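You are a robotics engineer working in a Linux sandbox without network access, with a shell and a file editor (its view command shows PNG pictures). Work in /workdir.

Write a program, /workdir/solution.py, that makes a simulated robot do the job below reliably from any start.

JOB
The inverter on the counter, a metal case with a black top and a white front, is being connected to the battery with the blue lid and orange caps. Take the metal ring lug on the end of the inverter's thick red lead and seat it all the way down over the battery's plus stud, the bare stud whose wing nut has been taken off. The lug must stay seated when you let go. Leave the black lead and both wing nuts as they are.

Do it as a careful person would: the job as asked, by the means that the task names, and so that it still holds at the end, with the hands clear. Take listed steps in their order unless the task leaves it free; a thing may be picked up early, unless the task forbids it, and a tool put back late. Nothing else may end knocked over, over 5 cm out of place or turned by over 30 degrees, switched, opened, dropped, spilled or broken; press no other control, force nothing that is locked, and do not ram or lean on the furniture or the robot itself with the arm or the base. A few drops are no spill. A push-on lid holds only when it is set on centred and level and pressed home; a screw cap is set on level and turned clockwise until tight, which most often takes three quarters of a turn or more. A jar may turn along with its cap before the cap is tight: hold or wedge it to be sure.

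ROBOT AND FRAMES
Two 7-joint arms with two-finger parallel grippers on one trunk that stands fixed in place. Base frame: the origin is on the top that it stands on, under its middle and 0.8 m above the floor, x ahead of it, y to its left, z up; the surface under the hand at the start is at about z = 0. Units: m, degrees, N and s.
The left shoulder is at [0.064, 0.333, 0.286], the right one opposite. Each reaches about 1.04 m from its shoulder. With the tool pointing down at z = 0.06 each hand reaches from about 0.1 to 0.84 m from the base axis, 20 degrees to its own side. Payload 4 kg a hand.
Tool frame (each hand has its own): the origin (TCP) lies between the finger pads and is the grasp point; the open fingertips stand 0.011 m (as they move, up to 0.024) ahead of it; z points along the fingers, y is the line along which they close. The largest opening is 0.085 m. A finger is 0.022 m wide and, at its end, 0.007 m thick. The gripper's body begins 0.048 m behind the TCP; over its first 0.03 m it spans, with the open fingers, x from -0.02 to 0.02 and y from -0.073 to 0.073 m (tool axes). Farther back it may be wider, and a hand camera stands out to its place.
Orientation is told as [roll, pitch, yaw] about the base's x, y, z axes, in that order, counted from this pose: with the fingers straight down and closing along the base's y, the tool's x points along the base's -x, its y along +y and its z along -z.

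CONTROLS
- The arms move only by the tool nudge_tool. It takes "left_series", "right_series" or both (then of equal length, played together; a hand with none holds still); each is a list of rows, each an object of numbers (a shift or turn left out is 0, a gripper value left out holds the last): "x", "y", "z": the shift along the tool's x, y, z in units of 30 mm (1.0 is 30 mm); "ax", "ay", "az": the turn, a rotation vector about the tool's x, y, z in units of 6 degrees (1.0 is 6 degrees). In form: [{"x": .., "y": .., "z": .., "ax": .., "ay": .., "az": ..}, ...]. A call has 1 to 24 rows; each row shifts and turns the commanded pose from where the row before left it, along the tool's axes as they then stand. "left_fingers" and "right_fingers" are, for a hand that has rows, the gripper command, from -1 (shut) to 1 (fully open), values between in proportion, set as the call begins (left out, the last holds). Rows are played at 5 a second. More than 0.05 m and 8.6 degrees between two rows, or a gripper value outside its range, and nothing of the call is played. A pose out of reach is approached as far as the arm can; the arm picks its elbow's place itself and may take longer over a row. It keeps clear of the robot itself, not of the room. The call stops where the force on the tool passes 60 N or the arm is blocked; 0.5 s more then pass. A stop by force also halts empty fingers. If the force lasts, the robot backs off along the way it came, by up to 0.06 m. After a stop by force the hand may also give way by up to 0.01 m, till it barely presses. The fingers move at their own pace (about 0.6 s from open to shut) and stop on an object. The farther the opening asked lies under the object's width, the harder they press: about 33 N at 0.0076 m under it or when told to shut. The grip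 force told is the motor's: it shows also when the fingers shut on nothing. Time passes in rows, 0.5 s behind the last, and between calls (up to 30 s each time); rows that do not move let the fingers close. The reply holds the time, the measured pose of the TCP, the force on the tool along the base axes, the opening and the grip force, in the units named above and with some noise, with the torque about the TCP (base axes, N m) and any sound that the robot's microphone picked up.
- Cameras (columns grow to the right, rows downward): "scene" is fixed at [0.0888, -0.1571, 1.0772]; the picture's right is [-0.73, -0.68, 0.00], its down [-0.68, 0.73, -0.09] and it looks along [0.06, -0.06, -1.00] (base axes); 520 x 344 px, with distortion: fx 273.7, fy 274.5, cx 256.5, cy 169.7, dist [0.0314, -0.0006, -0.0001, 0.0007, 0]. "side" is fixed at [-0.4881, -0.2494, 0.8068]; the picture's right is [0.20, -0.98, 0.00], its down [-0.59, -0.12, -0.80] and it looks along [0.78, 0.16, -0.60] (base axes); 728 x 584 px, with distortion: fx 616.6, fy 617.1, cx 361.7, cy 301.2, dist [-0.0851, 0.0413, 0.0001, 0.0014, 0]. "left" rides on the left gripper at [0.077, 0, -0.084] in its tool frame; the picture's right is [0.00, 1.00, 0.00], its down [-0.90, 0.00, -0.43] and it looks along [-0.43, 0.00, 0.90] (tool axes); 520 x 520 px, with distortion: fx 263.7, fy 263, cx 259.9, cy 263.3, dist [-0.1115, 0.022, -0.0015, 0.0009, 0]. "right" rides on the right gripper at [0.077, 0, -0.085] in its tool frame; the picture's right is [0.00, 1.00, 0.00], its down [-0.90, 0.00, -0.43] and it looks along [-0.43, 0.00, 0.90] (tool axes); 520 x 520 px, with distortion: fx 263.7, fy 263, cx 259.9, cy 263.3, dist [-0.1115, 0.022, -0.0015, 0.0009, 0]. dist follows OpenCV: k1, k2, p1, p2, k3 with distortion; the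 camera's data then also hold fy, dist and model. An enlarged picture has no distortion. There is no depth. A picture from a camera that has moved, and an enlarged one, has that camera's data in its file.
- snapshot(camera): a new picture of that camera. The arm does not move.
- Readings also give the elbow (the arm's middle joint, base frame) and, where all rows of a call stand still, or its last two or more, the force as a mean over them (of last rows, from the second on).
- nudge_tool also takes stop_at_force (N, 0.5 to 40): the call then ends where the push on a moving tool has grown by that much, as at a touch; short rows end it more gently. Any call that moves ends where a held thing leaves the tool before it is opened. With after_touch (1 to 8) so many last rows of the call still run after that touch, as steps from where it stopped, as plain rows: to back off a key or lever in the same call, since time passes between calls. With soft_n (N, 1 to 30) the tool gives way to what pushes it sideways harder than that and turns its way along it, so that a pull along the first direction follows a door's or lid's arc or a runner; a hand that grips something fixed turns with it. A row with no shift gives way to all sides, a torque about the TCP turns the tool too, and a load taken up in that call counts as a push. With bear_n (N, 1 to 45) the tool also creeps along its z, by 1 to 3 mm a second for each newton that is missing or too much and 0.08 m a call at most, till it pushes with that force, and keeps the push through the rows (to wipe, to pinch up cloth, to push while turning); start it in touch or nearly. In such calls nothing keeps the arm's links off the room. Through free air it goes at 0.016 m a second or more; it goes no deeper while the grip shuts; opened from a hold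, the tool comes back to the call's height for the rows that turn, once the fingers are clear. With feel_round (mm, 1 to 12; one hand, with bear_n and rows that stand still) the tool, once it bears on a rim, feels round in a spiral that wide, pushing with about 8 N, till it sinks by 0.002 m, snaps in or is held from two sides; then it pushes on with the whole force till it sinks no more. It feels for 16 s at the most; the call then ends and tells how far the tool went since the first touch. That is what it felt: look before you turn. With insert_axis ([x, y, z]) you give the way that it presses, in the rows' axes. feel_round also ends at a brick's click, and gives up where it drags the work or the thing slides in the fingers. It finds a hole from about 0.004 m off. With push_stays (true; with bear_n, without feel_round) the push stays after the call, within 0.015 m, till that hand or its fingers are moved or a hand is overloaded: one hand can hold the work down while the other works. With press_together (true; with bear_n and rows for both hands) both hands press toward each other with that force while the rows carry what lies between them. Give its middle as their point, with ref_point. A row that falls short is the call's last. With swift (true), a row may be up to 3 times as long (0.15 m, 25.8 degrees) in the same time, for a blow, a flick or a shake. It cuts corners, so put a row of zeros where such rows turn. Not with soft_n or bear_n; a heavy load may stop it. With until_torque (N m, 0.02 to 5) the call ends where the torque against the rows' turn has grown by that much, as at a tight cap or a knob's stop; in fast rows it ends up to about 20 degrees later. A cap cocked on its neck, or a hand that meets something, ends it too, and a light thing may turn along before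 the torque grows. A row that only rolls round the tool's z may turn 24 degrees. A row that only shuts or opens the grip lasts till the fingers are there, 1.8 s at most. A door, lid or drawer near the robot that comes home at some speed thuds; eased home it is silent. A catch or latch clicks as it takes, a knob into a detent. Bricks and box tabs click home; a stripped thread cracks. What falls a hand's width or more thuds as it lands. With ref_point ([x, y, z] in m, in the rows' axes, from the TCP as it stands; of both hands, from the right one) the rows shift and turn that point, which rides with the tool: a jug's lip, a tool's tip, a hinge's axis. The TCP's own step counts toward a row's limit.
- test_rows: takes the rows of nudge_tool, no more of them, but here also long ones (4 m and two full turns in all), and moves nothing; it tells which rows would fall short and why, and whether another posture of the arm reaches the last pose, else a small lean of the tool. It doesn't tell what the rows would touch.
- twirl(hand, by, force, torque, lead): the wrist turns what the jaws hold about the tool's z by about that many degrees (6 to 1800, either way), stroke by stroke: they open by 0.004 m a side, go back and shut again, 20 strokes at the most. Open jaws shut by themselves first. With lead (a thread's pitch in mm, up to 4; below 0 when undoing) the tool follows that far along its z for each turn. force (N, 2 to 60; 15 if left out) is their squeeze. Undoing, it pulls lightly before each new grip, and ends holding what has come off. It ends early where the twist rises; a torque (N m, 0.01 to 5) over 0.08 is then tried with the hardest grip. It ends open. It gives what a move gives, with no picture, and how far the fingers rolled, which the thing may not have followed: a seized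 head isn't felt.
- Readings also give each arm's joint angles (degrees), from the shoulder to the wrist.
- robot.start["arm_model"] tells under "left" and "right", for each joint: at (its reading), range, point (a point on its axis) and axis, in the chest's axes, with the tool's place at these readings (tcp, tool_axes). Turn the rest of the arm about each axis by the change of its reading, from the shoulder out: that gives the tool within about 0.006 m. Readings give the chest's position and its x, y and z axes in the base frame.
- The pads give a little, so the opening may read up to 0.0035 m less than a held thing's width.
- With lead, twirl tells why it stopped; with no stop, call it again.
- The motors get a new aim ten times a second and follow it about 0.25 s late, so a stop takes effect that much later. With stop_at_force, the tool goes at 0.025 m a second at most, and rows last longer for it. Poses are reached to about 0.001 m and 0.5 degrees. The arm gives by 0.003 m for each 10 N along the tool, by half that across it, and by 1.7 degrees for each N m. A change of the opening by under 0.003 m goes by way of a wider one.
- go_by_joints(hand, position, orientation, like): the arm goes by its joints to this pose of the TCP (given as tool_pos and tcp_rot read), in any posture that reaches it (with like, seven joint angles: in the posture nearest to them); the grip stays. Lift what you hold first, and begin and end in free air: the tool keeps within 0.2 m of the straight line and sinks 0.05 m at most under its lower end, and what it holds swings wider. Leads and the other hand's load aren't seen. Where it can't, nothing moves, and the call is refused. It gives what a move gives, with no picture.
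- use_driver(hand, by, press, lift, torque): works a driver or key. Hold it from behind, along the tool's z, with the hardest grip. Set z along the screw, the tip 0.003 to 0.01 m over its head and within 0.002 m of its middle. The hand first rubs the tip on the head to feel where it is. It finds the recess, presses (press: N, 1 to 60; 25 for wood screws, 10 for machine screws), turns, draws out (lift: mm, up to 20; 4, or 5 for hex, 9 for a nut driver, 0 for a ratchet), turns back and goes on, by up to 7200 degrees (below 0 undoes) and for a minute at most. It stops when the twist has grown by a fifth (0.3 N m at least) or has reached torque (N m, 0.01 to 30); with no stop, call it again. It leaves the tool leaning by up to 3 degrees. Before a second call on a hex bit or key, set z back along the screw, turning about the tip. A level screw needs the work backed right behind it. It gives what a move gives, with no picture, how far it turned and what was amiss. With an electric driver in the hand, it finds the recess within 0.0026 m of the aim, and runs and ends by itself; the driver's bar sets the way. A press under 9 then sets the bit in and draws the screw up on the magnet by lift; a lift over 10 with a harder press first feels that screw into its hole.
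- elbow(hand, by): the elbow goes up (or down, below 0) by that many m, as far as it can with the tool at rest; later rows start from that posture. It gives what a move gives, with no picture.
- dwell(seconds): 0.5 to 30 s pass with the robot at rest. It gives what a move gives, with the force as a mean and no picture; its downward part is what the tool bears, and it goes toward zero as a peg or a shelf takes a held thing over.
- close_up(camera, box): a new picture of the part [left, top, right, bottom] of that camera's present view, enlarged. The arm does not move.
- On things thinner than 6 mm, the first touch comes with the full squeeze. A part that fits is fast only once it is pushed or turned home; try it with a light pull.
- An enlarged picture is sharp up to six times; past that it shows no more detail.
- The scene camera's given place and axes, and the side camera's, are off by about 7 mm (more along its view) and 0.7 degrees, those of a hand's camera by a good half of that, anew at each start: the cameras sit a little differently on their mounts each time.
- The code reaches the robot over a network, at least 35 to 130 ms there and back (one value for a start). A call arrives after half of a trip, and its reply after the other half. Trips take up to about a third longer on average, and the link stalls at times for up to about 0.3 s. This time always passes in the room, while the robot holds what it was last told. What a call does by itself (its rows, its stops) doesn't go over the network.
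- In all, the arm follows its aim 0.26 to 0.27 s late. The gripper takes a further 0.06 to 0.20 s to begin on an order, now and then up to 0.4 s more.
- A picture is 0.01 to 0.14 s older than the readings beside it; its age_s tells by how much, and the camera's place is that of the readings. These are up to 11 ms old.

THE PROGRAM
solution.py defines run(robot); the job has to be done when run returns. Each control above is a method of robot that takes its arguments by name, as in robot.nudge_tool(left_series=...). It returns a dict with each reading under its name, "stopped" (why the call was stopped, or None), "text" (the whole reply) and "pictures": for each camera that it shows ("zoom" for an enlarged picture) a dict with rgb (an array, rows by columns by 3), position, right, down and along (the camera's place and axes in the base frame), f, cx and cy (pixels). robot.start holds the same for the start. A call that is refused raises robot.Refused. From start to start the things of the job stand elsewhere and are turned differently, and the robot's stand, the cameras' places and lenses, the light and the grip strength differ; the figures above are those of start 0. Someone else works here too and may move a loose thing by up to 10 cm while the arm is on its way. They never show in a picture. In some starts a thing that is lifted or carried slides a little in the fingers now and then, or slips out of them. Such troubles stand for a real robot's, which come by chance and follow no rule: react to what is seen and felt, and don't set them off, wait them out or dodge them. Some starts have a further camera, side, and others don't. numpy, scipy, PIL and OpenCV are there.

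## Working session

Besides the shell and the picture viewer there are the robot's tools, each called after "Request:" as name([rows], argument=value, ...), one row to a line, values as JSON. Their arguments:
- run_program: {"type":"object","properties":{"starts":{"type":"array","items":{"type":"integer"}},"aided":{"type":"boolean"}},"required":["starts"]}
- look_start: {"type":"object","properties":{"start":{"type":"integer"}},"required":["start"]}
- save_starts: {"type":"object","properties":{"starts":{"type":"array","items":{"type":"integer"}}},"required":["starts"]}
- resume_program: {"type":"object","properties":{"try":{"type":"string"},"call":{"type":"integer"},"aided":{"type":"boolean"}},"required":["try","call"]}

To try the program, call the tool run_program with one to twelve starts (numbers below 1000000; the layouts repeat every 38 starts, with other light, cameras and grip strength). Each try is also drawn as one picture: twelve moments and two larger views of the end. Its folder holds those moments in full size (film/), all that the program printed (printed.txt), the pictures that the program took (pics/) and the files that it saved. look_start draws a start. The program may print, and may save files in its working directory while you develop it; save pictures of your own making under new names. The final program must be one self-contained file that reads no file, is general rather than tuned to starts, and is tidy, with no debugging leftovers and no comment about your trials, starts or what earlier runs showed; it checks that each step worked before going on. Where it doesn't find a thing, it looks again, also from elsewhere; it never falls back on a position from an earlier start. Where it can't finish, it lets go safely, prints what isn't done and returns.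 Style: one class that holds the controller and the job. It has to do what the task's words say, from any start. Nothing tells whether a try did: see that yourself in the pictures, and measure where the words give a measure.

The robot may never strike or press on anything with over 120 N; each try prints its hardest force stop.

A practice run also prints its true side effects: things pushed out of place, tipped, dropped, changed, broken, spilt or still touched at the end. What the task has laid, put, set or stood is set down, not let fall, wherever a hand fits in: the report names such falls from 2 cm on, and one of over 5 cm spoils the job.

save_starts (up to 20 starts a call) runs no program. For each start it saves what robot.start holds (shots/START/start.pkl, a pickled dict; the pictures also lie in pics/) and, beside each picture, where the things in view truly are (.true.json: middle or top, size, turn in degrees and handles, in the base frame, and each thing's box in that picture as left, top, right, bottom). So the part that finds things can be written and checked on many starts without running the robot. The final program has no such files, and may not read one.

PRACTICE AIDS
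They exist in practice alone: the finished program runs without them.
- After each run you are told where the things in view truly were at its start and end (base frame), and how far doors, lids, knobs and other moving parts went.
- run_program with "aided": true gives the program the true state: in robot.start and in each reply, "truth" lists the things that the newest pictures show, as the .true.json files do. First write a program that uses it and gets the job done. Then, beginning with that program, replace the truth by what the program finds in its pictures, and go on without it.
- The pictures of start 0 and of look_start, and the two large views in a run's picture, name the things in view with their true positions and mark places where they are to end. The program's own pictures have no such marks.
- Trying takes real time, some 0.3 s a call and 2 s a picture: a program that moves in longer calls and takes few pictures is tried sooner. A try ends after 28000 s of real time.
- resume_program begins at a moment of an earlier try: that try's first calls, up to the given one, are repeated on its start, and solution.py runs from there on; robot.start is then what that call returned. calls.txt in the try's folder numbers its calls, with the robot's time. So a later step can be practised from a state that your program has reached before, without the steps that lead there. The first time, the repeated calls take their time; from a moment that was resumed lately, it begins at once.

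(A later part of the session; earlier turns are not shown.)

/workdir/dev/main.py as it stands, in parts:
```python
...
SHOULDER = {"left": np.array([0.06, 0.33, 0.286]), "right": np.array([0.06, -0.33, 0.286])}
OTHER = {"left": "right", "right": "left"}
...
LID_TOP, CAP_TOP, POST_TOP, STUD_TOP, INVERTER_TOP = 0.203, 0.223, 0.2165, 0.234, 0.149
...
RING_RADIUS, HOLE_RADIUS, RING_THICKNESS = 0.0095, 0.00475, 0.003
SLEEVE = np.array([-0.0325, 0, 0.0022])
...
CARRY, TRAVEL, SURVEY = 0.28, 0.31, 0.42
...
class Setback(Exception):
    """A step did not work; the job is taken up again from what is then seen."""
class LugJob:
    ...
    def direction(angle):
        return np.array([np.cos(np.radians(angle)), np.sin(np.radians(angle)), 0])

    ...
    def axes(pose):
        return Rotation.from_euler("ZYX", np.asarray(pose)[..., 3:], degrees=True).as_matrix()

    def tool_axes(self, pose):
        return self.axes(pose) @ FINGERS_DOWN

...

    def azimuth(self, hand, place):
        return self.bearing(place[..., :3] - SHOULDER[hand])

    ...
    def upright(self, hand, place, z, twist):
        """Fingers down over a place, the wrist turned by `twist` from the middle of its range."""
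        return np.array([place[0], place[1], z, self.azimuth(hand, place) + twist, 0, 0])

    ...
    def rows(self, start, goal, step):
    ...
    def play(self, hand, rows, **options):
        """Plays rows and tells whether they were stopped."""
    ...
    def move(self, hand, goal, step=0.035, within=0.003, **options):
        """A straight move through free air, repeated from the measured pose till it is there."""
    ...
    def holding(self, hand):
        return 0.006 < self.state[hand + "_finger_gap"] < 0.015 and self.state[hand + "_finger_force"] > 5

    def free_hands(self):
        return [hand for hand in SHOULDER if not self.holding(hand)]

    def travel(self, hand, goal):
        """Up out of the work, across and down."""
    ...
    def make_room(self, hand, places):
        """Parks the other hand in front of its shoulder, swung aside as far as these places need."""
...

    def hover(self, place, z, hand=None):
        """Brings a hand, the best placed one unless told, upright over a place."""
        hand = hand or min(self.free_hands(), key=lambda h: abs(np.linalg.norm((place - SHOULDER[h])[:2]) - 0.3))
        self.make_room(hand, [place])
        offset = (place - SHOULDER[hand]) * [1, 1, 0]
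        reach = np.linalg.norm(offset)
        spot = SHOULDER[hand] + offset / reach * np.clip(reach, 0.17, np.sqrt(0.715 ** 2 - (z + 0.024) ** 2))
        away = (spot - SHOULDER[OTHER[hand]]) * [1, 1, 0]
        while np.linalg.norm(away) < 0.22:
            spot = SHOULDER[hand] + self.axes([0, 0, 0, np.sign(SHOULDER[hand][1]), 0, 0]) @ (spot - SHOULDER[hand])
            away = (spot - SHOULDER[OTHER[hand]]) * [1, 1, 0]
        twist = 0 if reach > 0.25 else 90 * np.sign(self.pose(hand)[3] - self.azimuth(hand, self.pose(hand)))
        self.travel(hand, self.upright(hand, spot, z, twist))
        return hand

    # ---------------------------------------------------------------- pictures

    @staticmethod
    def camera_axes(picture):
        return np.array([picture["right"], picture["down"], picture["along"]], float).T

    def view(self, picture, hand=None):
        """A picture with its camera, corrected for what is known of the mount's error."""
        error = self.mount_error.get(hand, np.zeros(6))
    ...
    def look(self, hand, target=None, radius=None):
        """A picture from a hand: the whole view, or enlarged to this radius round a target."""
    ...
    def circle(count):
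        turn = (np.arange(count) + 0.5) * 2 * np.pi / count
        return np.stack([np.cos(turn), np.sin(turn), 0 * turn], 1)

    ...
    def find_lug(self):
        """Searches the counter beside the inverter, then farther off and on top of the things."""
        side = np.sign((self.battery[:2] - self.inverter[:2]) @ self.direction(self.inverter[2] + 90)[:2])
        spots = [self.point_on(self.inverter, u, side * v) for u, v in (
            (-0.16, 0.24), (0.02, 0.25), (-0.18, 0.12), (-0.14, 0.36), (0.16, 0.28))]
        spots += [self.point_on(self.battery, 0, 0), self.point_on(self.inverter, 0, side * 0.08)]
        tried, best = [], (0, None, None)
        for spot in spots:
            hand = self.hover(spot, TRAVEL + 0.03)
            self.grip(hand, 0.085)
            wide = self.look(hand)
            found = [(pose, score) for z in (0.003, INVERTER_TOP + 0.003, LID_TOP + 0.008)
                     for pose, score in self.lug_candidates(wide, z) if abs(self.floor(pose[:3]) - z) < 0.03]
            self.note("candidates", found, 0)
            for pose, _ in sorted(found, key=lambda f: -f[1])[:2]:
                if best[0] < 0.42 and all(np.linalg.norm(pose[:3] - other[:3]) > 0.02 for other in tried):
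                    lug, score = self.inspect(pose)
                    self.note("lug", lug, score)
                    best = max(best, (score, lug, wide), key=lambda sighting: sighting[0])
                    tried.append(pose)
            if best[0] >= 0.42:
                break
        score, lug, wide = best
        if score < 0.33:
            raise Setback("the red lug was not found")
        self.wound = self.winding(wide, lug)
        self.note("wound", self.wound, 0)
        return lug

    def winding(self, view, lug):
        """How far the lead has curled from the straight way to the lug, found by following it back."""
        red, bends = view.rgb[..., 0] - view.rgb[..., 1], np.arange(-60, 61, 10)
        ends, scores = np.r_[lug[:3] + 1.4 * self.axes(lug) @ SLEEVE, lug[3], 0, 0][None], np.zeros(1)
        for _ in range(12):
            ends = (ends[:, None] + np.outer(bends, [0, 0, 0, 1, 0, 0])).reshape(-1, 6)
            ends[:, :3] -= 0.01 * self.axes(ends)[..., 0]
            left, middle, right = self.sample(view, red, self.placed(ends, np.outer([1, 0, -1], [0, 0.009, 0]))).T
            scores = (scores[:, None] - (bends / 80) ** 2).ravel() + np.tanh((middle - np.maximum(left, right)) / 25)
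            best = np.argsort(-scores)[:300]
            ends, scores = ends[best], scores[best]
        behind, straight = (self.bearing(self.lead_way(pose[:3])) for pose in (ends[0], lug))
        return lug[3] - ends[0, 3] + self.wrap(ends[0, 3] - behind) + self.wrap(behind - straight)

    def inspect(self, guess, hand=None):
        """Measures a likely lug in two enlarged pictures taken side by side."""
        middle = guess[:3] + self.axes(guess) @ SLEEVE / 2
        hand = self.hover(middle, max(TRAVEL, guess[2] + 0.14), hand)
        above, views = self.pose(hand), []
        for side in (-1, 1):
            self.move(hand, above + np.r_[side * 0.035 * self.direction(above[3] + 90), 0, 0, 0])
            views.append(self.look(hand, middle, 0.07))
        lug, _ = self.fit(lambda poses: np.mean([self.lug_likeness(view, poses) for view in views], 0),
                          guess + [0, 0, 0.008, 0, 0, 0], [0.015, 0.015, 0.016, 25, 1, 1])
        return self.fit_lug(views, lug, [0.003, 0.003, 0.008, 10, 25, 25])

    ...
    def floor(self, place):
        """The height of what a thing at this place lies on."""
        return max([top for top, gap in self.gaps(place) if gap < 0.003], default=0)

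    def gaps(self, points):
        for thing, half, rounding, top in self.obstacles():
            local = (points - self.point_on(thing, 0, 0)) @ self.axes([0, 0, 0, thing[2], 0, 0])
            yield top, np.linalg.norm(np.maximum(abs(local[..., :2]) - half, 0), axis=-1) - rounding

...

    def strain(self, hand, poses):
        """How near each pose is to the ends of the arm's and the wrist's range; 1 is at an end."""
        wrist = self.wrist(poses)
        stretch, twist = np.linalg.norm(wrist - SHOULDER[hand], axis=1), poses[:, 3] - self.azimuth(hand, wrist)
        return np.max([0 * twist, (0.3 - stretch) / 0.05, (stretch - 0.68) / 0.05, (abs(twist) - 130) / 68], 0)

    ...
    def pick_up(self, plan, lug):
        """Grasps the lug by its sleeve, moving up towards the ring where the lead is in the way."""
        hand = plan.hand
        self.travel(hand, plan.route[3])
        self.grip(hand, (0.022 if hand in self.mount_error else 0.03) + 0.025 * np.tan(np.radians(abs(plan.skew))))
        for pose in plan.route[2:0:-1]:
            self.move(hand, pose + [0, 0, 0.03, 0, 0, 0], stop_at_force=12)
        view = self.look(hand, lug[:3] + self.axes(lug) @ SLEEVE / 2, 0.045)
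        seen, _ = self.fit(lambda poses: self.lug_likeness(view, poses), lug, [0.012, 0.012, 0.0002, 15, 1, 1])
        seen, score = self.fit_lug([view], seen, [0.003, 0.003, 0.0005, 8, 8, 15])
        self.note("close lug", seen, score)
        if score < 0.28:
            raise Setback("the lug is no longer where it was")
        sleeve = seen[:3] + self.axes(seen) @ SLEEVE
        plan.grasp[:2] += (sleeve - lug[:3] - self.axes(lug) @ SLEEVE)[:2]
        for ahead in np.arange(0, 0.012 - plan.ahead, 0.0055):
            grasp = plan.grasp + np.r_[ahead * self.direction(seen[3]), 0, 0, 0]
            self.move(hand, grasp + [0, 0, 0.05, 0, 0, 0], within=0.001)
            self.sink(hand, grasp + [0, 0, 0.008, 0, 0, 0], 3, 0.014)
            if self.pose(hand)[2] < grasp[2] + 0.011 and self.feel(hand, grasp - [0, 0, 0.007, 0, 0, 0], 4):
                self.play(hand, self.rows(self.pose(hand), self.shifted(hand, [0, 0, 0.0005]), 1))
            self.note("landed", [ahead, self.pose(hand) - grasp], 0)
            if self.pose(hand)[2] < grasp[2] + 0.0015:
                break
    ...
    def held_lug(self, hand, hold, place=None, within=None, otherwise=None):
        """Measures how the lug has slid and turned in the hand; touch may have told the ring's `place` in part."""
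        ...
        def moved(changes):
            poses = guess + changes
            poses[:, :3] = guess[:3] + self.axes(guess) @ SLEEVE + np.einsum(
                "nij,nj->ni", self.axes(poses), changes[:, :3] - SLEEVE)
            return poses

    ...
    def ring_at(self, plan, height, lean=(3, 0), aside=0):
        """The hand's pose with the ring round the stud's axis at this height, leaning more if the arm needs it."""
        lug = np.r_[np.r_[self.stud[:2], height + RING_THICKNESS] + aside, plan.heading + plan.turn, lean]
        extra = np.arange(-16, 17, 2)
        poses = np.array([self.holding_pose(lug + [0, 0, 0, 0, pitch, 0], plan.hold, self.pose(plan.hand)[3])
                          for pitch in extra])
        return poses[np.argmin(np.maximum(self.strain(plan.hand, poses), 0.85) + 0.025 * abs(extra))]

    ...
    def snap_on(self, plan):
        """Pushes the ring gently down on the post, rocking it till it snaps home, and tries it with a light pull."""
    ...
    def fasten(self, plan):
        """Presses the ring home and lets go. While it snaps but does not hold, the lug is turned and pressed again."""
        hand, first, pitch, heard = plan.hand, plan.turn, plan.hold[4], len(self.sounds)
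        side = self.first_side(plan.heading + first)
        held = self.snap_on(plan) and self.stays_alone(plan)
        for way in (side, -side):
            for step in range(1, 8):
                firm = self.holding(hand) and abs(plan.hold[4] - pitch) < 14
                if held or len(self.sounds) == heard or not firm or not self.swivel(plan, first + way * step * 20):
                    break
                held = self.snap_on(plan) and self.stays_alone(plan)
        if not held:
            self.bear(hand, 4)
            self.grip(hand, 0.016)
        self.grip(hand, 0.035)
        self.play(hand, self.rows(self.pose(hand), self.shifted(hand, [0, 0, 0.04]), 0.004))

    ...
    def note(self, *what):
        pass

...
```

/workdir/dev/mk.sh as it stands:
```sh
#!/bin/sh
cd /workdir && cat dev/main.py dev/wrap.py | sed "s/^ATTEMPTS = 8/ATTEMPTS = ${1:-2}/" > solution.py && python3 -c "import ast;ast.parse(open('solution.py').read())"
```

View /tmp/m.png

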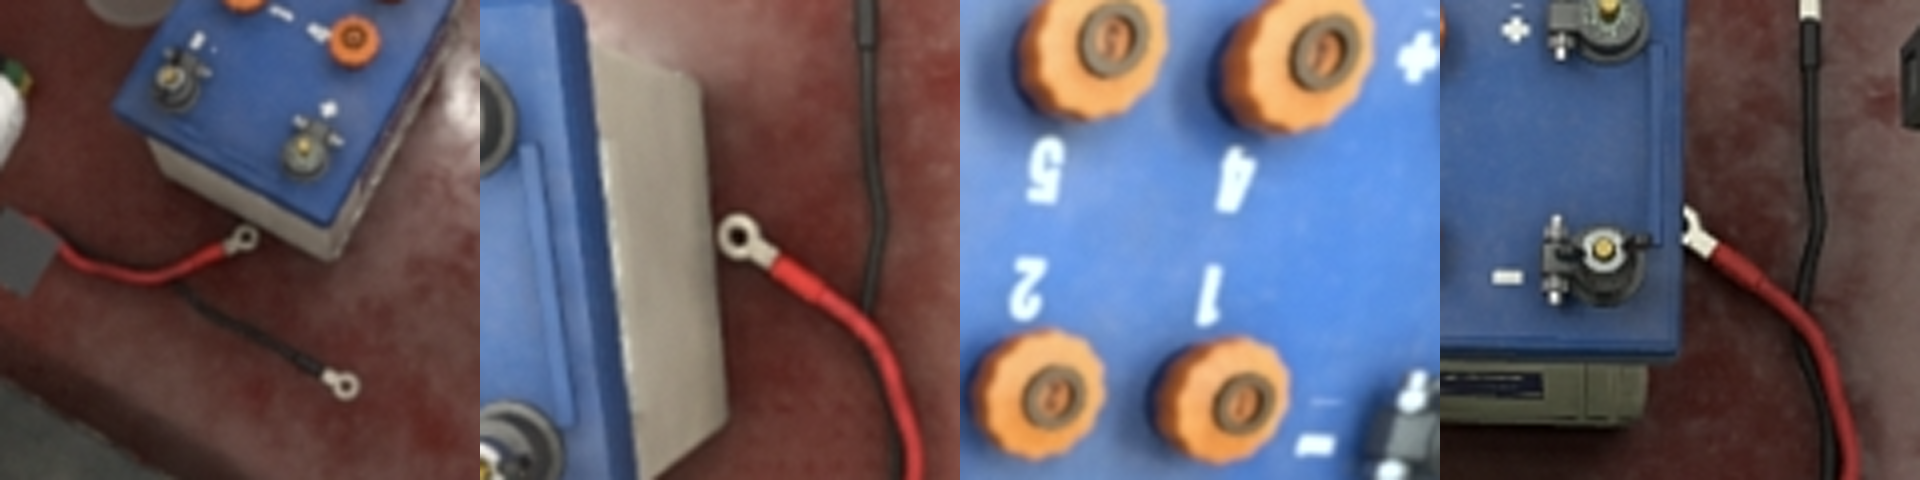

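```bash
cd /workdir; grep -n "def snap_on" -A22 dev/main_v5.py | cut -c1-170; for r in $(ls runs | cut -c1-3 | sort -u | tail -22); do f=$(ls -d runs/${r}_*|head -1); k=$(grep -A14 "def snap_on" $f/solution.py | grep -E "bear\(|feel\(|for lean" | tr -s ' ' | tr '\n' ';' | cut -c1-200); echo "$r $k"; done
```

```text
801:    def snap_on(self, plan):
802-        """Pushes the ring down on the post, rocking it till it snaps home, and tries it with a light pull."""
803-        hand = plan.hand
804-        for lean in ((3, 0), (9, 0), (5, 8), (5, -8), (-3, 0)):
805-            if not self.snapped:
806-                self.play(hand, self.rows(self.pose(hand), self.ring_at(plan, POST_TOP + 0.003, lean), 0.003) + [{}])
807-                plan.hold = self.held_lug(hand, plan.hold, self.stud, (0.001, 0.001, 1), plan.hold)
808-                self.play(hand, self.rows(self.pose(hand), self.ring_at(plan, POST_TOP + 0.003, lean), 0.003) + [{}])
809-                self.bear(hand, 12)
810-                self.note("pushed", [lean, self.pose(hand) - self.ring_at(plan, POST_TOP, lean), self.state[hand + "_ft_force"], self.snapped], 0)
811-        for _ in range(14):
812-            lacking = self.state[hand + "_ft_force"][2] + 5
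813-            if self.snapped and lacking > 0:
814-                rise = np.clip(0.0003 * lacking, 0.0012, 0.004)
815-                self.play(hand, self.rows(self.pose(hand), self.shifted(hand, [0, 0, rise]), 0.001) + [{}] * 2)
816-        self.note("pulled", [plan.heading + plan.turn, self.state[hand + "_ft_force"], self.snapped], 0)
817-        return self.snapped
818-
819-    def stays_alone(self, plan):
820-        """Opens the fingers a little; should the ring then pop off the post, they take the lug again."""
821-        hand = plan.hand
822-        self.play(hand, self.rows(self.pose(hand), self.shifted(hand, [0, 0, -0.003]), 0.001))
823-        self.grip(hand, 0.02)
037 
038 
039 
040 
041 
042 
043  for lean in ((3, 0), (3, 7), (3, -7), (9, 0), (-3, 0)):; self.bear(hand, 12); self.feel(hand, self.shifted(hand, [0, 0, 0.008]), max(self.state[hand + "_ft_force"][2], 0) + 4, 0.001);
044  for lean in ((3, 0), (9, 0), (5, 8), (5, -8), (-3, 0)):; self.bear(hand, 12);
045  for lean in ((3, 0), (9, 0), (5, 8), (5, -8), (-3, 0)):; self.bear(hand, 12);
046  for lean in ((3, 0), (9, 0), (5, 8), (5, -8), (-3, 0)):; self.bear(hand, 12);
047  for lean in ((3, 0), (9, 0), (5, 8), (5, -8), (-3, 0)):; self.bear(hand, 12);
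048  for lean in ((3, 0), (9, 0), (5, 8), (5, -8), (-3, 0)):; self.bear(hand, 12);
049  for lean in ((3, 0), (9, 0), (5, 8), (5, -8), (-3, 0)):; self.bear(hand, 12);
050  for lean in ((3, 0), (9, 0), (5, 8), (5, -8), (-3, 0)):; self.bear(hand, 12);
051  for lean in ((3, 0), (9, 0), (5, 8), (5, -8), (-3, 0)):; self.bear(hand, 12);
052  for lean in ((3, 0), (9, 0), (5, 8), (5, -8), (-3, 0)):; self.bear(hand, 12);
053  for lean in ((3, 0), (9, 0), (5, 8), (5, -8), (-3, 0)):; self.bear(hand, 12);
054  for lean, force in (((3, 0), 8), ((9, 0), 10), ((-3, 0), 11)):; self.feel(hand, self.ring_at(plan, POST_TOP - 0.006, lean), force, 0.0006);
055  for lean, force in (((3, 0), 8), ((9, 0), 10), ((-3, 0), 11)):; self.feel(hand, self.ring_at(plan, POST_TOP - 0.006, lean), force, 0.0006);
056  for lean, force in (((3, 0), 8), ((9, 0), 10), ((-3, 0), 11)):; self.feel(hand, self.ring_at(plan, POST_TOP - 0.006, lean), force, 0.0006);
057  for lean, force in (((3, 0), 8), ((9, 0), 10), ((-3, 0), 11)):; self.feel(hand, self.ring_at(plan, POST_TOP - 0.006, lean), force, 0.0006);
058  for lean, force in (((3, 0), 8), ((9, 0), 10), ((-3, 0), 11)):; self.feel(hand, self.ring_at(plan, POST_TOP - 0.006, lean), force, 0.0006);
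```

```bash
cd /workdir; for r in 046 047 048 049 050 051 052 053 054 055; do python3 dev/an.py $r 2>/dev/null | sed -E 's/ l0[^ ]*//g; s/ K[bi] [^]]*\]//g; s/ [FT]\[[^]]*\]//g; s/ h0\.[0-9]+\/e[0-9.]+\// /g; s/noswivel[^]]*\][^]]*\][^]]*\]/NS/g' | cut -c1-900; done
```

```text
046_start13 snap pop snap
047_start3 PLAN r c3.6 N sk0 p10 r0 t-16 L0/-2 g0.0105/29.7 t3 t3 d-11 snap p(3,0)-0.9 pop @267 snap p(3,0)-1.1 pop @287 p(3,0)-3.4 snap p(9,0)-7.0 pop @307 NS p(3,0)-6.3 p(9,0)-10.7 p(5,8)-8.7 p(5,-8)-9.4 p(-3,0)-4.2 @247 p(3,0)-8.9 p(9,0)-10.4 p(5,8)-6.8 p(5,-8)-6.6 p(-3,0)-3.9 @227 p(3,0)-6.7 snap p(9,0)-7.6 @207HOLD o0.61 213:END snapped True ([0.368, -0.337, 0.221], -153.0, 0)
047_start9 39:stop the arm was blocked; the commanded pose  52:stop the arm was blocked; the commanded pose  65:stop the arm was blocked; the commanded pose  79:stop the arm was blocked; the commanded pose  PLAN r c2.6 F sk0 p-10 r0 t150 L0/-0 g0.0101/22.1 t4 t3 d-8 snap p(3,0)0.9 pop @255 snap p(3,0)-0.2 @235HOLD o0.61 171:END snapped True ([0.383, -0.303, 0.221], -126.0, 0)
047_start15 70:stop the arm was blocked; the commanded pose  84:stop the arm was blocked; the commanded pose  97:stop the arm was blocked; the commanded pose  PLAN r c2.1 N sk0 p10 r0 t-34 L0/-5 g0.0104/37.0 t1 163:SETBACK the right hand was stopped: stopped in row 10 (right hand): the force  172:END snapped False ([0.121, -0.034, 0.007], -123.0, 13)
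048_start1 41:stop the arm was blocked; the commanded pose  55:stop the arm was blocked; the commanded pose  68:stop the arm was blocked; the commanded pose  81:stop the arm was blocked; the commanded pose  98:SETBACK the plus stud was not seen from enough sides 98:END snapped False ([0.139, -0.151, 0.005], -73.0, 0)
048_start12 PLAN l c1.1 N sk0 p10 r0 t82 L0/-7 g0.0105/38.8 t3 t1 d-11 t3 snap p(3,0)-1.6 pop @200 t1 snap p(3,0)-2.2 pop @220 t0 snap p(3,0)-2.0 pop @240 t0 snap p(3,0)-2.2 @260HOLD pop o0.43 snap P3.2 pop o0.43 snap P3.1 pop o0.44 snap P3.3 pop thud o0.25 P0.2 o0.25 204:SETBACK the ring came off the stud 204:END snapped False ([0.153, -0.139, 0.006], 120.0, 6)
048_start15 44:stop the arm was blocked; the commanded pose  58:stop the arm was blocked; the commanded pose  73:stop the arm was blocked; the commanded pose  88:stop the arm was blocked; the commanded pose  PLAN r c1.2 N sk0 p10 r0 t-39 L0/-1 g0.0103/36.6 t1 153:SETBACK the right hand was stopped: stopped in row 9 (right hand): the force o thud, thud 155:stop the held thing left the tool; the comman 162:END snapped False ([0.484, -0.309, 0.147], -44.0, 29)
048_start31 PLAN r c1.8 N sk30 p0 r0 t99 L0/-5 g0.0101/24.6 t3 t2 d-12 t3 snap p(3,0)-1.0 pop @202 t0 snap p(3,0)-1.3 pop @222 NS t1 snap p(3,0)-1.3 pop @182 t1 snap p(3,0)-2.1 pop @162 t0 snap p(3,0)-2.3 pop @142 t0 snap p(3,0)-2.3 @122HOLD o0.6 140:END snapped True ([0.28, -0.208, 0.221], 124.0, 0)
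049_start15 10:stop the force on the tool passed its limit a
050_start15 14:stop the arm was blocked; the commanded pose  29:stop the arm was blocked; the commanded pose  45:stop the arm was blocked; the commanded pose  60:stop the arm was blocked; the commanded pose 
051_start1 PLAN r c5.1 N sk0 p-20 r0 t-32 L0/-2 g0.0107/37.0 133:SETBACK the right hand was stopped: stopped in row 15 (right hand): the force  140:END snapped False ([0.207, -0.248, 0.012], -66.0, 16)
051_start12 PLAN l c1.2 N sk0 p10 r0 t83 L0/-7 g0.0102/38.7 59:SETBACK the lug slipped out of the fingers 61:END snapped False ([0.136, -0.133, 0.006], 117.0, 2)
051_start15 PLAN r c1.3 N sk0 p10 r0 t-36 L0/2 L0.006/1 g0.0103/37.0 141:SETBACK the right hand was stopped: stopped in row 17 (right hand): the force  147:END snapped False ([0.116, -0.075, 0.009], -109.0, 30)
051_start25 PLAN r c0.7 N sk-15 p0 r0 t154 L0/-2 g0.0104/34.0 t9 t6 d-13 t8 snap p(3,0)-6.3 pop @187 t1 snap p(3,0)-3.1 pop @207 t3 snap p(3,0)-2.6 @227HOLD o0.58 120:END snapped True ([0.283, -0.178, 0.221], -132.0, 0)
052_start15 
053_start1 PLAN r c3.1 N sk0 p-20 r0 t-18 L0/-1 g0.0105/36.7 thud 164:SETBACK the lug slipped out of the fingers 256:SETBACK the red lug was not found 256:END snapped False ([0.335, -0.177, 0.228], -48.0, 57)
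053_start15 PLAN r c1.4 N sk0 p10 r0 t-37 L0/-2 g0.0107/36.8 156:stop the held thing left the tool; the comman 156:SETBACK the right hand was stopped: stopped in row 2 (right hand): the held th 169:SETBACK there is no room to grasp the lug 169:END snapped False ([0.182, -0.189, 0.023], -76.0, 16)
053_start21 PLAN l c0.3 N sk0 p0 r0 t-76 L0/2 L0.006/2 L0.011/3 g0.0105/24.2 t4 t3 d-11 t3 snap p(3,0)-2.2 pop @245 t1 snap p(3,0)-1.8 pop @265 t1 snap p(3,0)-1.5 pop @285 t10 p(3,0)-1.8 t11 t11 p(9,0)-4.7 t13 t13 p(5,8)-3.4 t16 t16 p(5,-8)-1.7 t20 t20 p(-3,0)-0.3 @305 t38 t38 p(3,0)1.8 t37 t37 p(9,0)-1.5 t37 t37 p(5,8)0.2 t37 t37 p(5,-8)-0.0 t37 t37 p(-3,0)1.5 @325 t45 t45 p(3,0)4.1 186:stop the held thing left the tool; the comman h-1.31/e171.7/t4 h-0.28/e178.1/t4 thud p(9,0)-1.7 t11 t11 p(5,8)-0.6 t11 t11 p(5,-8)-16.4 t11 t11 p(-3,0)0.6 @345 o0.27 P0.3 o0.28 230:SETBACK the ring came off the stud PLAN l c0.3 N sk0 p-10 r0 t-54 L0/-3 g0.0104/23.4 t0 t4 d-12 t8 snap p(3,0)-5.9 pop @245 t0 snap p(3,0)-3.7 pop @265 t1 snap p(3,0)-2.5 pop @285 t6 p(3,0)-4.9 t15 t15 p(9,0)-8.1 t26 t26 p(5,8)-6.8 t26 t26 p(5,-8)-6.2 t26 t26 p(-3,0)-3.7 @305 t48 t48 p(3,0)-0.7 t40 t40 p(9,0)-3.9 t41 t41 p(5,8
053_start22 PLAN l c0.7 N sk15 p10 r0 t5 L0/0 g0.0106/19.7 t1 t2 d-11 t2 p(3,0)-14.1 t20 t20 p(9,0)-2.5 t1 p(5,8)-1.9 t4 p(5,-8)0.8 t3 p(-3,0)0.8 @231 t4 t4 p(3,0)-6.1 t18 t18 p(9,0)-5.5 t17 t17 p(5,8)-1.9 t20 t20 p(5,-8)-3.0 t20 t20 p(-3,0)-5.9 @251 t27 t27 p(3,0)-1.6 t30 t30 p(9,0)-4.3 t30 t30 p(5,8)-2.5 t34 t34 p(5,-8)-7.4 t37 t37 p(-3,0)-1.7 @271 t39 t39 p(3,0)-1.6 t40 t40 p(9,0)-4.3 t39 t39 p(5,8)-2.1 t40 t40 p(5,-8)-2.1 t41 t41 p(-3,0)-0.7 @291 t40 t40 p(3,0)-1.8 t39 t39 p(9,0)-4.5 t39 t39 p(5,8)-2.5 t39 t39 p(5,-8)-2.4 t38 t38 p(-3,0)-1.6 @311 t37 t37 p(3,0)-3.8 t34 t34 p(9,0)-5.0 t34 t34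 p(5,8)-3.0 t31 t31 p(5,-8)-6.1 t33 t33 p(-3,0)-4.2 @331 NS t40 t40 p(3,0)-8.5 t40 t40 p(9,0)-10.8 t40 t40 p(5,8)-9.2 t41 t41 p(5,-8)-5.1 t41 t41 p(-3,0)-0.9 @211 NS thud 272:SETBACK the left hand does not reach its pose 280:SETBACK the left hand does not reach its pose 281:END snapped False ([0.1
053_start23 PLAN l c2.8 N sk-15 p10 r0 t-1 L0/-0 g0.0105/30.4 t1 t2 d-11 t2 snap p(3,0)-2.1 @230HOLD o0.59 106:END snapped True ([0.281, -0.177, 0.221], -128.0, 0)
053_start24 PLAN l c2.2 N sk0 p0 r0 t-57 L0/-0 g0.0102/35.8 72:SETBACK the lead holds the lug back thud PLAN l c5.2 N sk15 p-30 r6 t12 L0/-7 g0.0071/36.0 126:SETBACK the lead holds the lug back 130:END snapped False ([0.33, -0.117, 0.012], -82.0, 20)
053_start33 PLAN l c0.4 N sk0 p10 r0 t-66 L0/-1 g0.0105/39.3 t5 t3 d-11 t3 snap p(3,0)-1.3 pop @246 t0 snap p(3,0)-0.9 pop @266 t1 snap p(3,0)-1.8 pop @286 t0 snap p(3,0)-1.9 @306HOLD o0.58 139:END snapped True ([0.259, -0.177, 0.221], -53.0, 0)
053_start35 PLAN l c0.9 N sk0 p0 r0 t-72 L0/0 g0.0104/32.4 t3 t2 d-11 t3 snap p(3,0)-3.1 pop @260 t0 snap p(3,0)-2.2 pop @280 t0 snap p(3,0)-2.3 @300HOLD o0.58 127:END snapped True ([0.26, -0.176, 0.221], -59.0, 0)
054_start1 PLAN r c0.4 N sk0 p-10 r0 t-30 L0/-4 g0.0107/36.6 t4 147:stop the held thing left the tool; the comman t79 t79 150:SETBACK the ring is not seen in the hand PLAN r c2.5 N sk0 p10 r0 t-27 L0/-8 g0.0097/36.7 257:SETBACK the lead holds the lug back 262:END snapped False ([0.43, -0.256, 0.22], -66.0, 76)
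054_start21 PLAN l c0.3 N sk0 p10 r0 t-31 L0/1 g0.0102/23.6 t8 t29 t29 83:SETBACK the left hand does not reach its pose PLAN l c0.4 N sk0 p10 r0 t-26 L0/-3 g0.0103/23.4 t7 t3 d-12 t3 snap p(3,0)-0.6 pop @260 t0 snap p(3,0)-1.3 pop @280 t1 p(3,0)-1.4 t1 snap p(9,0)-2.4 @300HOLD o0.59 210:END snapped True ([0.261, -0.176, 0.221], -60.0, 1)
055_start1 PLAN r c0.4 N sk0 p-10 r0 t-28 L0/-3 g0.0104/37.1 t10 t10 d-11 t11 p(3,0)2.0 t18 p(9,0)2.5 t7 snap p(-3,0)-1.3 @258HOLD o0.61 168:END snapped True ([0.393, -0.339, 0.221], -102.0, 0)
055_start24 PLAN l c5.6 F sk30 p-20 r0 t243 L0/-5 g0.0101/35.7 64:stop the held thing left the tool; the comman 64:SETBACK the lug slipped out of the fingers PLAN l c4.5 F sk0 p-20 r0 t254 L0/-6 g0.0105/35.7 thud 111:stop the held thing left the tool; the comman 111:SETBACK the lug slipped out of the fingers 114:END snapped False ([0.376, -0.055, 0.013], -64.0, 10)
055_start26 43:SETBACK the right hand does not reach its pose 66:SETBACK the right hand does not reach its pose 66:END snapped False ([0.151, 0.36, 0.005], -63.0, 0)
```

```bash
cd /workdir; grep -E "held:|pushed|pulled|heard|pressed|on stud" runs/058_start37/log.txt | tr -s ' ' | cut -c1-200 | tail -42; echo; grep -E "held:|pushed|pulled|heard|pressed|on stud" runs/058_start20/log.txt | tr -s ' ' | cut -c1-200 | tail -16
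```

```text
[96] heard: snap
[96 220.9] pushed: (3, 0) [ 0.0007 0.0004 -0.0034 -0.0005 -0.0698 -0.0015] 0.0 [3.1, 0.6, 3.6] True | 0 
[99] heard: pop
[99 225.5] pulled: 200.8691 [2.4, 0.4, -1.1] False | 0 
[104 230.3] held: [ 0.2707 -0.1914 0.2237 -139.1439 1.4502 1.9809] | [ 0.57 -0.48 0.4 0.16 -0.19 -1.88 1.89] err [-0.4 0.7 -0.7] 1.9 tilt 3
[106 240.5] pushed: (3, 0) [ 0.0002 0.0004 -0.0041 0.0274 -0.3438 0.1098] 0.7 [1.3, -0.4, 3.7] False | 0 
[108 242.1] held: [ 0.2697 -0.1914 0.2247 -139.3014 5.089 -0.4487] | [ 0.6 -0.35 0.47 1.91 0.1 -4.17 -0.51] err [0.5 1.5 0.5] 0.7 tilt 4
[110 252.3] pushed: (9, 0) [ 0.001 0.0004 -0.0051 -0.0416 -0.4149 -0.1684] 0.0 [1.5, 1.2, 3.7] False | 0 
[112 253.6] held: [ 0.2701 -0.1915 0.2265 -139.4027 -9.5423 0.5881] | [ 0.53 0.16 0.25 2.05 -0.34 -7.13 0.45] err [0.2 0.6 0.6] 0.6 tilt 10
[114 263.4] pushed: (-3, 0) [-0.0002 -0.0001 -0.0024 0.0446 -0.2407 0.1528] 0.0 [3.4, 1.6, 6.4] False | 0 
[114 263.4] pulled: 220.8691 [3.4, 1.6, 6.4] False | 0 
[124 281.8] on stud: [ 0.2694 -0.1928 0.2246 150.2654 11.7352 7.0449] | 0.37 err [ 0.9 -1.3 -0.5] 4.3 tilt 26
[133] heard: snap
[133 304.0] pressed: 0.0043 [-0.0002 -0.0017 -0.0282 -0.0823 0.2 0.9 ] [-1.3, 1.0, 12.0] True | 0 
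[136] heard: pop
[137] heard: thud
[142 316.8] on stud: [ 0.2701 -0.1915 0.2309 -144.3019 0.3849 3.1139] | 0.26 err [ 98.1 -68.6 225.2] 143.7 tilt 9
[152 338.8] pressed: 0.0006 [-0.0009 -0. -0.0319 -0.1 -0.1 0. ] [-0.8, 1.4, 6.3] False | 0 
[161 351.4] on stud: [ 0.27 -0.1913 0.2304 -144.4494 -0.7054 4.7166] | 0.26 err [ 98. -68.3 224.4] 143.6 tilt 9
[218 485.3] held: [ 0.3191 -0.185 0.2556 -174.604 1.6649 0.5375] | [ 0.77 0.01 -0.14 -1.7 -0.47 1.45 0.83] err [ 1.4 0.7 -0.6] -0.6 tilt 1
[224 496.7] held: [ 0.2709 -0.1913 0.2483 -174.2752 3.118 -0.0151] | [ 0.81 0.18 0.09 -0.26 -0.01 -0.24 0.05] err [ 1.2 0.6 -0.5] -0.3 tilt 3
[239 517.5] held: [ 0.2702 -0.1915 0.2229 -174.9019 4.5446 0.5091] | [ 0.58 -0.15 0.46 0.81 -0.83 1.43 0.52] err [ 1.4 0.2 -0.4] -0.9 tilt 3
[241] heard: snap
[241 526.8] pushed: (3, 0) [ 0.0013 0.0002 -0.0018 0.0695 -0.3687 -0.131 ] -0.0 [3.4, -0.8, 0.1] True | 0 
[242] heard: pop
[242 528.2] pulled: 185.9532 [4.1, -0.6, -1.5] False | 0 
[247 532.8] held: [ 0.2705 -0.1914 0.2231 166.0202 1.6795 0.0409] | [ 0.6 -0.14 -0.17 0.13 0.09 -1.25 0.07] err [ 1.4 0.1 -0.1] -1.0 tilt 0
[249 543.6] pushed: (3, 0) [ 0.0005 -0.0001 -0.0025 0.0686 -0.2211 -0.0881] 0.0 [2.7, -1.3, 1.5] False | 0 
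[251 545.2] held: [ 0.2699 -0.1916 0.2236 166.8017 4.3873 0.393 ] | [ 0.64 0.29 -0.3 -0.06 0.79 -4.9 0.15] err [ 0.7 0.3 -0.8] -0.2 tilt 5
[253 555.4] pushed: (9, 0) [-0. 0.0002 -0.003 0.1661 0.0838 0.0834] 1.1 [9.5, -3.5, 8.2] False | 0 
[255 556.6] held: [ 0.2706 -0.1919 0.2225 167.6525 -5.6007 -0.4643] | [ 0.56 -0.6 -1.13 1.5 1.79 -2.68 -0.45] err [ 1.8 1.1 -0.1] 1.7 tilt 7
[257 566.0] pushed: (-3, 0) [ 0.0004 -0.0003 -0.0003 -0.1587 -0.2103 0.1767] 0.7 [1.3, 0.4, 1.3] False | 0 
[257 566.0] pulled: 165.9532 [1.3, 0.4, 1.3] False | 0 
[262 570.6] held: [ 0.2703 -0.1917 0.2239 146.0818 0.8468 -0.5374] | [ 0.59 -0. 0.13 -0.06 0.15 -1.94 -0.82] err [ 1.6 -0. 0.4] 1.1 tilt 0
[264 581.0] pushed: (3, 0) [ 0. -0.0001 -0.0017 0.1159 -0.0638 -0.0441] 0.0 [0.3, -0.1, 0.7] False | 0 
[266 582.5] held: [ 0.2707 -0.1914 0.2232 144.5404 6.1488 -0.2077] | [ 0.56 -0.36 0.19 -0.7 -1.16 -2.89 -0.28] err [ 1.5 0. -0.6] -0.5 tilt 6
[268 592.5] pushed: (9, 0) [ 0.0002 0.0005 -0.0052 0.1737 0.0493 -0.0542] 0.0 [0.1, -1.1, 0.0] False | 0 
[270 594.0] held: [ 0.27 -0.192 0.2245 146.5339 -7.2391 -0.1758] | [ 0.51 -0.25 -0.05 0.24 0.49 -4.09 0.02] err [0.6 0.7 0.4] 0.5 tilt 7
[272 602.1] pushed: (-3, 0) [ 0.0006 -0.0001 0.0005 0.1968 -0.0402 0.2388] 0.0 [-0.1, -0.6, 2.4] False | 0 
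[272 602.1] pulled: 145.9532 [-0.1, -0.6, 2.4] False | 0 
[273] heard: snap
[283 625.1] on stud: [ 0.2698 -0.1913 0.2195 141.6301 -1.8046 0.6786] | 0.59 err [-0.6 0.2 0.1] -3.4 tilt 0

[374 807.0] held: [ 0.3167 -0.1746 0.2558 -159.8501 3.3479 9.4911] | [ 0.83 0.98 -0.4 -1.17 -0.82 8.59 9.98] err [-0.2 0.1 1. ] -0.9 tilt 3
[380 818.6] held: [ 0.2705 -0.1915 0.2489 -159.3681 2.8455 1.0024] | [ 0.77 -0.12 -0.13 -0.43 -0.17 -0.03 0.88] err [-0.3 -0. 1. ] -1.4 tilt 9
[395 840.0] held: [ 0.2707 -0.1921 0.2223 -158.4877 1.0039 -7.7353] | [ 0.61 -0.18 0.37 -1.64 0.58 -1.65 -7.49] err [ 0. 0.4 -0.2] -0.5 tilt 10
[397] heard: snap
[397 850.1] pushed: (3, 0) [-0.0002 0.0007 -0.0016 0.1798 -0.3374 0.4289] 0.6 [1.6, 1.4, 7.0] True | 0 
[399] heard: pop
[399 853.5] pulled: 200.8248 [1.7, 1.9, -0.8] False | 0 
[404 858.3] held: [ 0.2704 -0.193 0.2215 -138.8988 3.829 -10.043 ] | [ 0.59 0.31 0.76 -0.19 0.32 0.87 -9.97] err [ 0.4 -0.3 -1.1] -0.9 tilt 2
[406 867.7] pushed: (3, 0) [ 0.0005 -0.0007 -0.0015 -0.101 -0.5345 -0.1418] 0.9 [2.5, 1.4, 4.5] False | 0 
[408 869.1] held: [ 0.2701 -0.1924 0.2207 -139.7931 5.674 0.0868] | [ 0.54 -0.19 0.1 -0.6 -0.54 -3.8 0.21] err [ 1. -0.6 -1.3] -0.8 tilt 11
[410 879.3] pushed: (9, 0) [ 0.0011 -0.0005 0.0008 -0.2469 -0.3232 -0.338 ] 0.1 [1.2, 1.5, 1.4] False | 0 
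[412 880.7] held: [ 0.2694 -0.1914 0.222 -138.8622 -2.8691 4.7525] | [ 0.51 -0.37 -0.4 -0.12 -0.01 -0.24 4.66] err [ 0.3 -0. -0.7] -0.9 tilt 8
[414] heard: snap
[414 890.8] pushed: (-3, 0) [ 0.0004 -0.0003 -0.0001 0.2595 0.294 -0.3546] 1.2 [1.1, -0.4, 3.2] True | 0 
[416 893.8] pulled: 220.8248 [2.9, -4.0, -5.7] True | 0 
[426 911.4] on stud: [ 0.2697 -0.1923 0.2194 -138.2184 -3.0201 0.9084] | 0.59 err [-0.4 0.1 -0.4] 0.8 tilt 0
```

```bash
cd /workdir; cp dev/main.py dev/main_v6.py; python3 - <<'E'
s=open('dev/main.py').read()
def rep(a,b):
    global s
    assert s.count(a)==1,(s.count(a),a)
    s=s.replace(a,b)
a=s.index("    def hover(self"); b=s.index("    # ---------------------------------------------------------------- pictures")
s=s[:a]+'''    def nearest_hand(self, place):
        return min(self.free_hands(), key=lambda hand: abs(np.linalg.norm((place - SHOULDER[hand])[:2]) - 0.3))

    def over(self, hand, place, z):
        """The upright pose nearest to a place that the hand can take at this height."""
        offset = (place - SHOULDER[hand]) * [1, 1, 0]
        reach = np.linalg.norm(offset)
        offset *= np.clip(reach, 0.17, np.sqrt(0.715 ** 2 - (z + 0.024) ** 2)) / reach
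        while np.linalg.norm(SHOULDER[hand] + offset - SHOULDER[OTHER[hand]]) < 0.22:
            offset = self.axes([0, 0, 0, np.sign(SHOULDER[hand][1]), 0, 0]) @ offset
        twist = 0 if reach > 0.25 else 90 * np.sign(self.pose(hand)[3] - self.azimuth(hand, self.pose(hand)))
        return self.upright(hand, SHOULDER[hand] + offset, z, twist)

    def hover(self, place, z, hand=None):
        """Brings a hand, the best placed one unless told, upright over a place."""
        hand = hand or self.nearest_hand(place)
        self.make_room(hand, [place])
        self.travel(hand, self.over(hand, place, z))
        return hand

'''+s[b:]
rep('''        hand = self.hover(middle, max(TRAVEL, guess[2] + 0.14), hand)
        above, views = self.pose(hand), []
        for side in (-1, 1):
            self.move(hand, above + np.r_[side * 0.035 * self.direction(above[3] + 90), 0, 0, 0])
            views.append(self.look(hand, middle, 0.07))
''','''        hand, pairs, views = hand or self.nearest_hand(middle), [], []
        for aside in np.vstack([np.zeros(3)] + [radius * self.circle(8) for radius in (0.04, 0.08, 0.12)]):
            above = self.over(hand, middle + aside, max(TRAVEL, guess[2] + 0.14))
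            pairs.append(above + np.outer([-0.035, 0.035], [*self.direction(above[3] + 90), 0, 0, 0]))
        pair = max(pairs, key=lambda pair: min(self.sight(hand, pose, guess[:3]) for pose in pair))
        self.make_room(hand, pair)
        for pose in pair:
            self.travel(hand, pose)
            views.append(self.look(hand, middle, 0.07))
''')
rep('''    def strain(self, hand, poses):''','''    def sight(self, hand, pose, place):
        """How far the line from the hand's camera to a place keeps from the room, up to what is ample."""
        line = np.linspace(place, pose[:3] + self.tool_axes(pose) @ self.mount[hand][0], 30)[12:]
        return min(gap[line[:, 2] < top].min(initial=0.02) for top, gap in self.gaps(line))

    def strain(self, hand, poses):''')
rep('''if abs(self.floor(pose[:3]) - z) < 0.03]''','''if abs(self.floor(self.sleeve(pose)) - z) < 0.03]''')
rep('''    def azimuth(self, hand, place):''','''    def sleeve(self, lug, share=1.0):
        """The middle of the lug's sleeve, or the point this share of the way there from the ring."""
        return lug[:3] + share * self.axes(lug) @ SLEEVE

    def azimuth(self, hand, place):''')
rep("lug[:3] + 1.4 * self.axes(lug) @ SLEEVE","self.sleeve(lug, 1.4)")
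rep("middle = guess[:3] + self.axes(guess) @ SLEEVE / 2","middle = self.sleeve(guess, 0.5)")
rep("self.look(hand, lug[:3] + self.axes(lug) @ SLEEVE / 2, 0.045)","self.look(hand, self.sleeve(lug, 0.5), 0.045)")
rep('''        if score < 0.28:
            raise Setback("the lug is no longer where it was")
        sleeve = seen[:3] + self.axes(seen) @ SLEEVE
        plan.grasp[:2] += (sleeve - lug[:3] - self.axes(lug) @ SLEEVE)[:2]
''','''        if score < 0.45 and self.sight(hand, self.pose(hand), lug[:3]) < RING_RADIUS:
            seen = lug
        elif score < 0.28:
            raise Setback("the lug is no longer where it was")
        sleeve = self.sleeve(seen)
        plan.grasp[:2] += (sleeve - self.sleeve(lug))[:2]
''')
rep('''            poses[:, :3] = guess[:3] + self.axes(guess) @ SLEEVE + np.einsum(
                "nij,nj->ni", self.axes(poses), changes[:, :3] - SLEEVE)''','''            poses[:, :3] = self.sleeve(guess) + np.einsum("nij,nj->ni", self.axes(poses), changes[:, :3] - SLEEVE)''')
a=s.index("    def snap_on(self"); b=s.index("        for _ in range(14):")
s=s[:a]+'''    def snap_on(self, plan):
        """Pushes the ring down on the post, rocking it till it snaps home, and tries it with a light pull."""
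        hand, heard, pull = plan.hand, len(self.sounds), 0
        for lean, give in (((3, 0), 0.004), ((7, 0), 0.005), ((3, 7), 0.005), ((3, -7), 0.005)):
            if not self.snapped and len(self.sounds) == heard and self.holding(hand):
                self.play(hand, self.rows(self.pose(hand), self.ring_at(plan, POST_TOP + 0.003, lean), 0.003) + [{}])
                plan.hold = self.held_lug(hand, plan.hold, self.stud, (0.001, 0.001, 1), plan.hold)
                above = self.ring_at(plan, POST_TOP + 0.003, lean)
                self.play(hand, self.rows(self.pose(hand), above, 0.003) + [{}] * 3)
                pull = np.clip(-self.state[hand + "_ft_force"][2], 0, 10)
                flat = POST_TOP + RING_THICKNESS + SLEEVE[2] - (self.axes(above) @ self.sleeve(plan.hold))[2]
                self.play(hand, self.rows(self.pose(hand), np.r_[above[:2], flat - give, above[3:]], 0.004) + [{}] * 2)
                self.note("pushed", [lean, self.pose(hand) - np.r_[above[:2], flat, above[3:]], pull, self.state[hand + "_ft_force"], self.snapped], 0)
'''+s[b:]
rep('''        hand, first, pitch, heard = plan.hand, plan.turn, plan.hold[4], len(self.sounds)''','''        hand, first, pitch = plan.hand, plan.turn, plan.hold[4]''')
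rep('''abs(plan.hold[4] - pitch) < 14''','''abs(plan.hold[4] - pitch) < 22''')
rep('''if held or len(self.sounds) == heard or not firm''','''if held or not firm''')
open('dev/main.py','w').write(s)
E
sh dev/mk.sh 2
```

```text
(no output)
```

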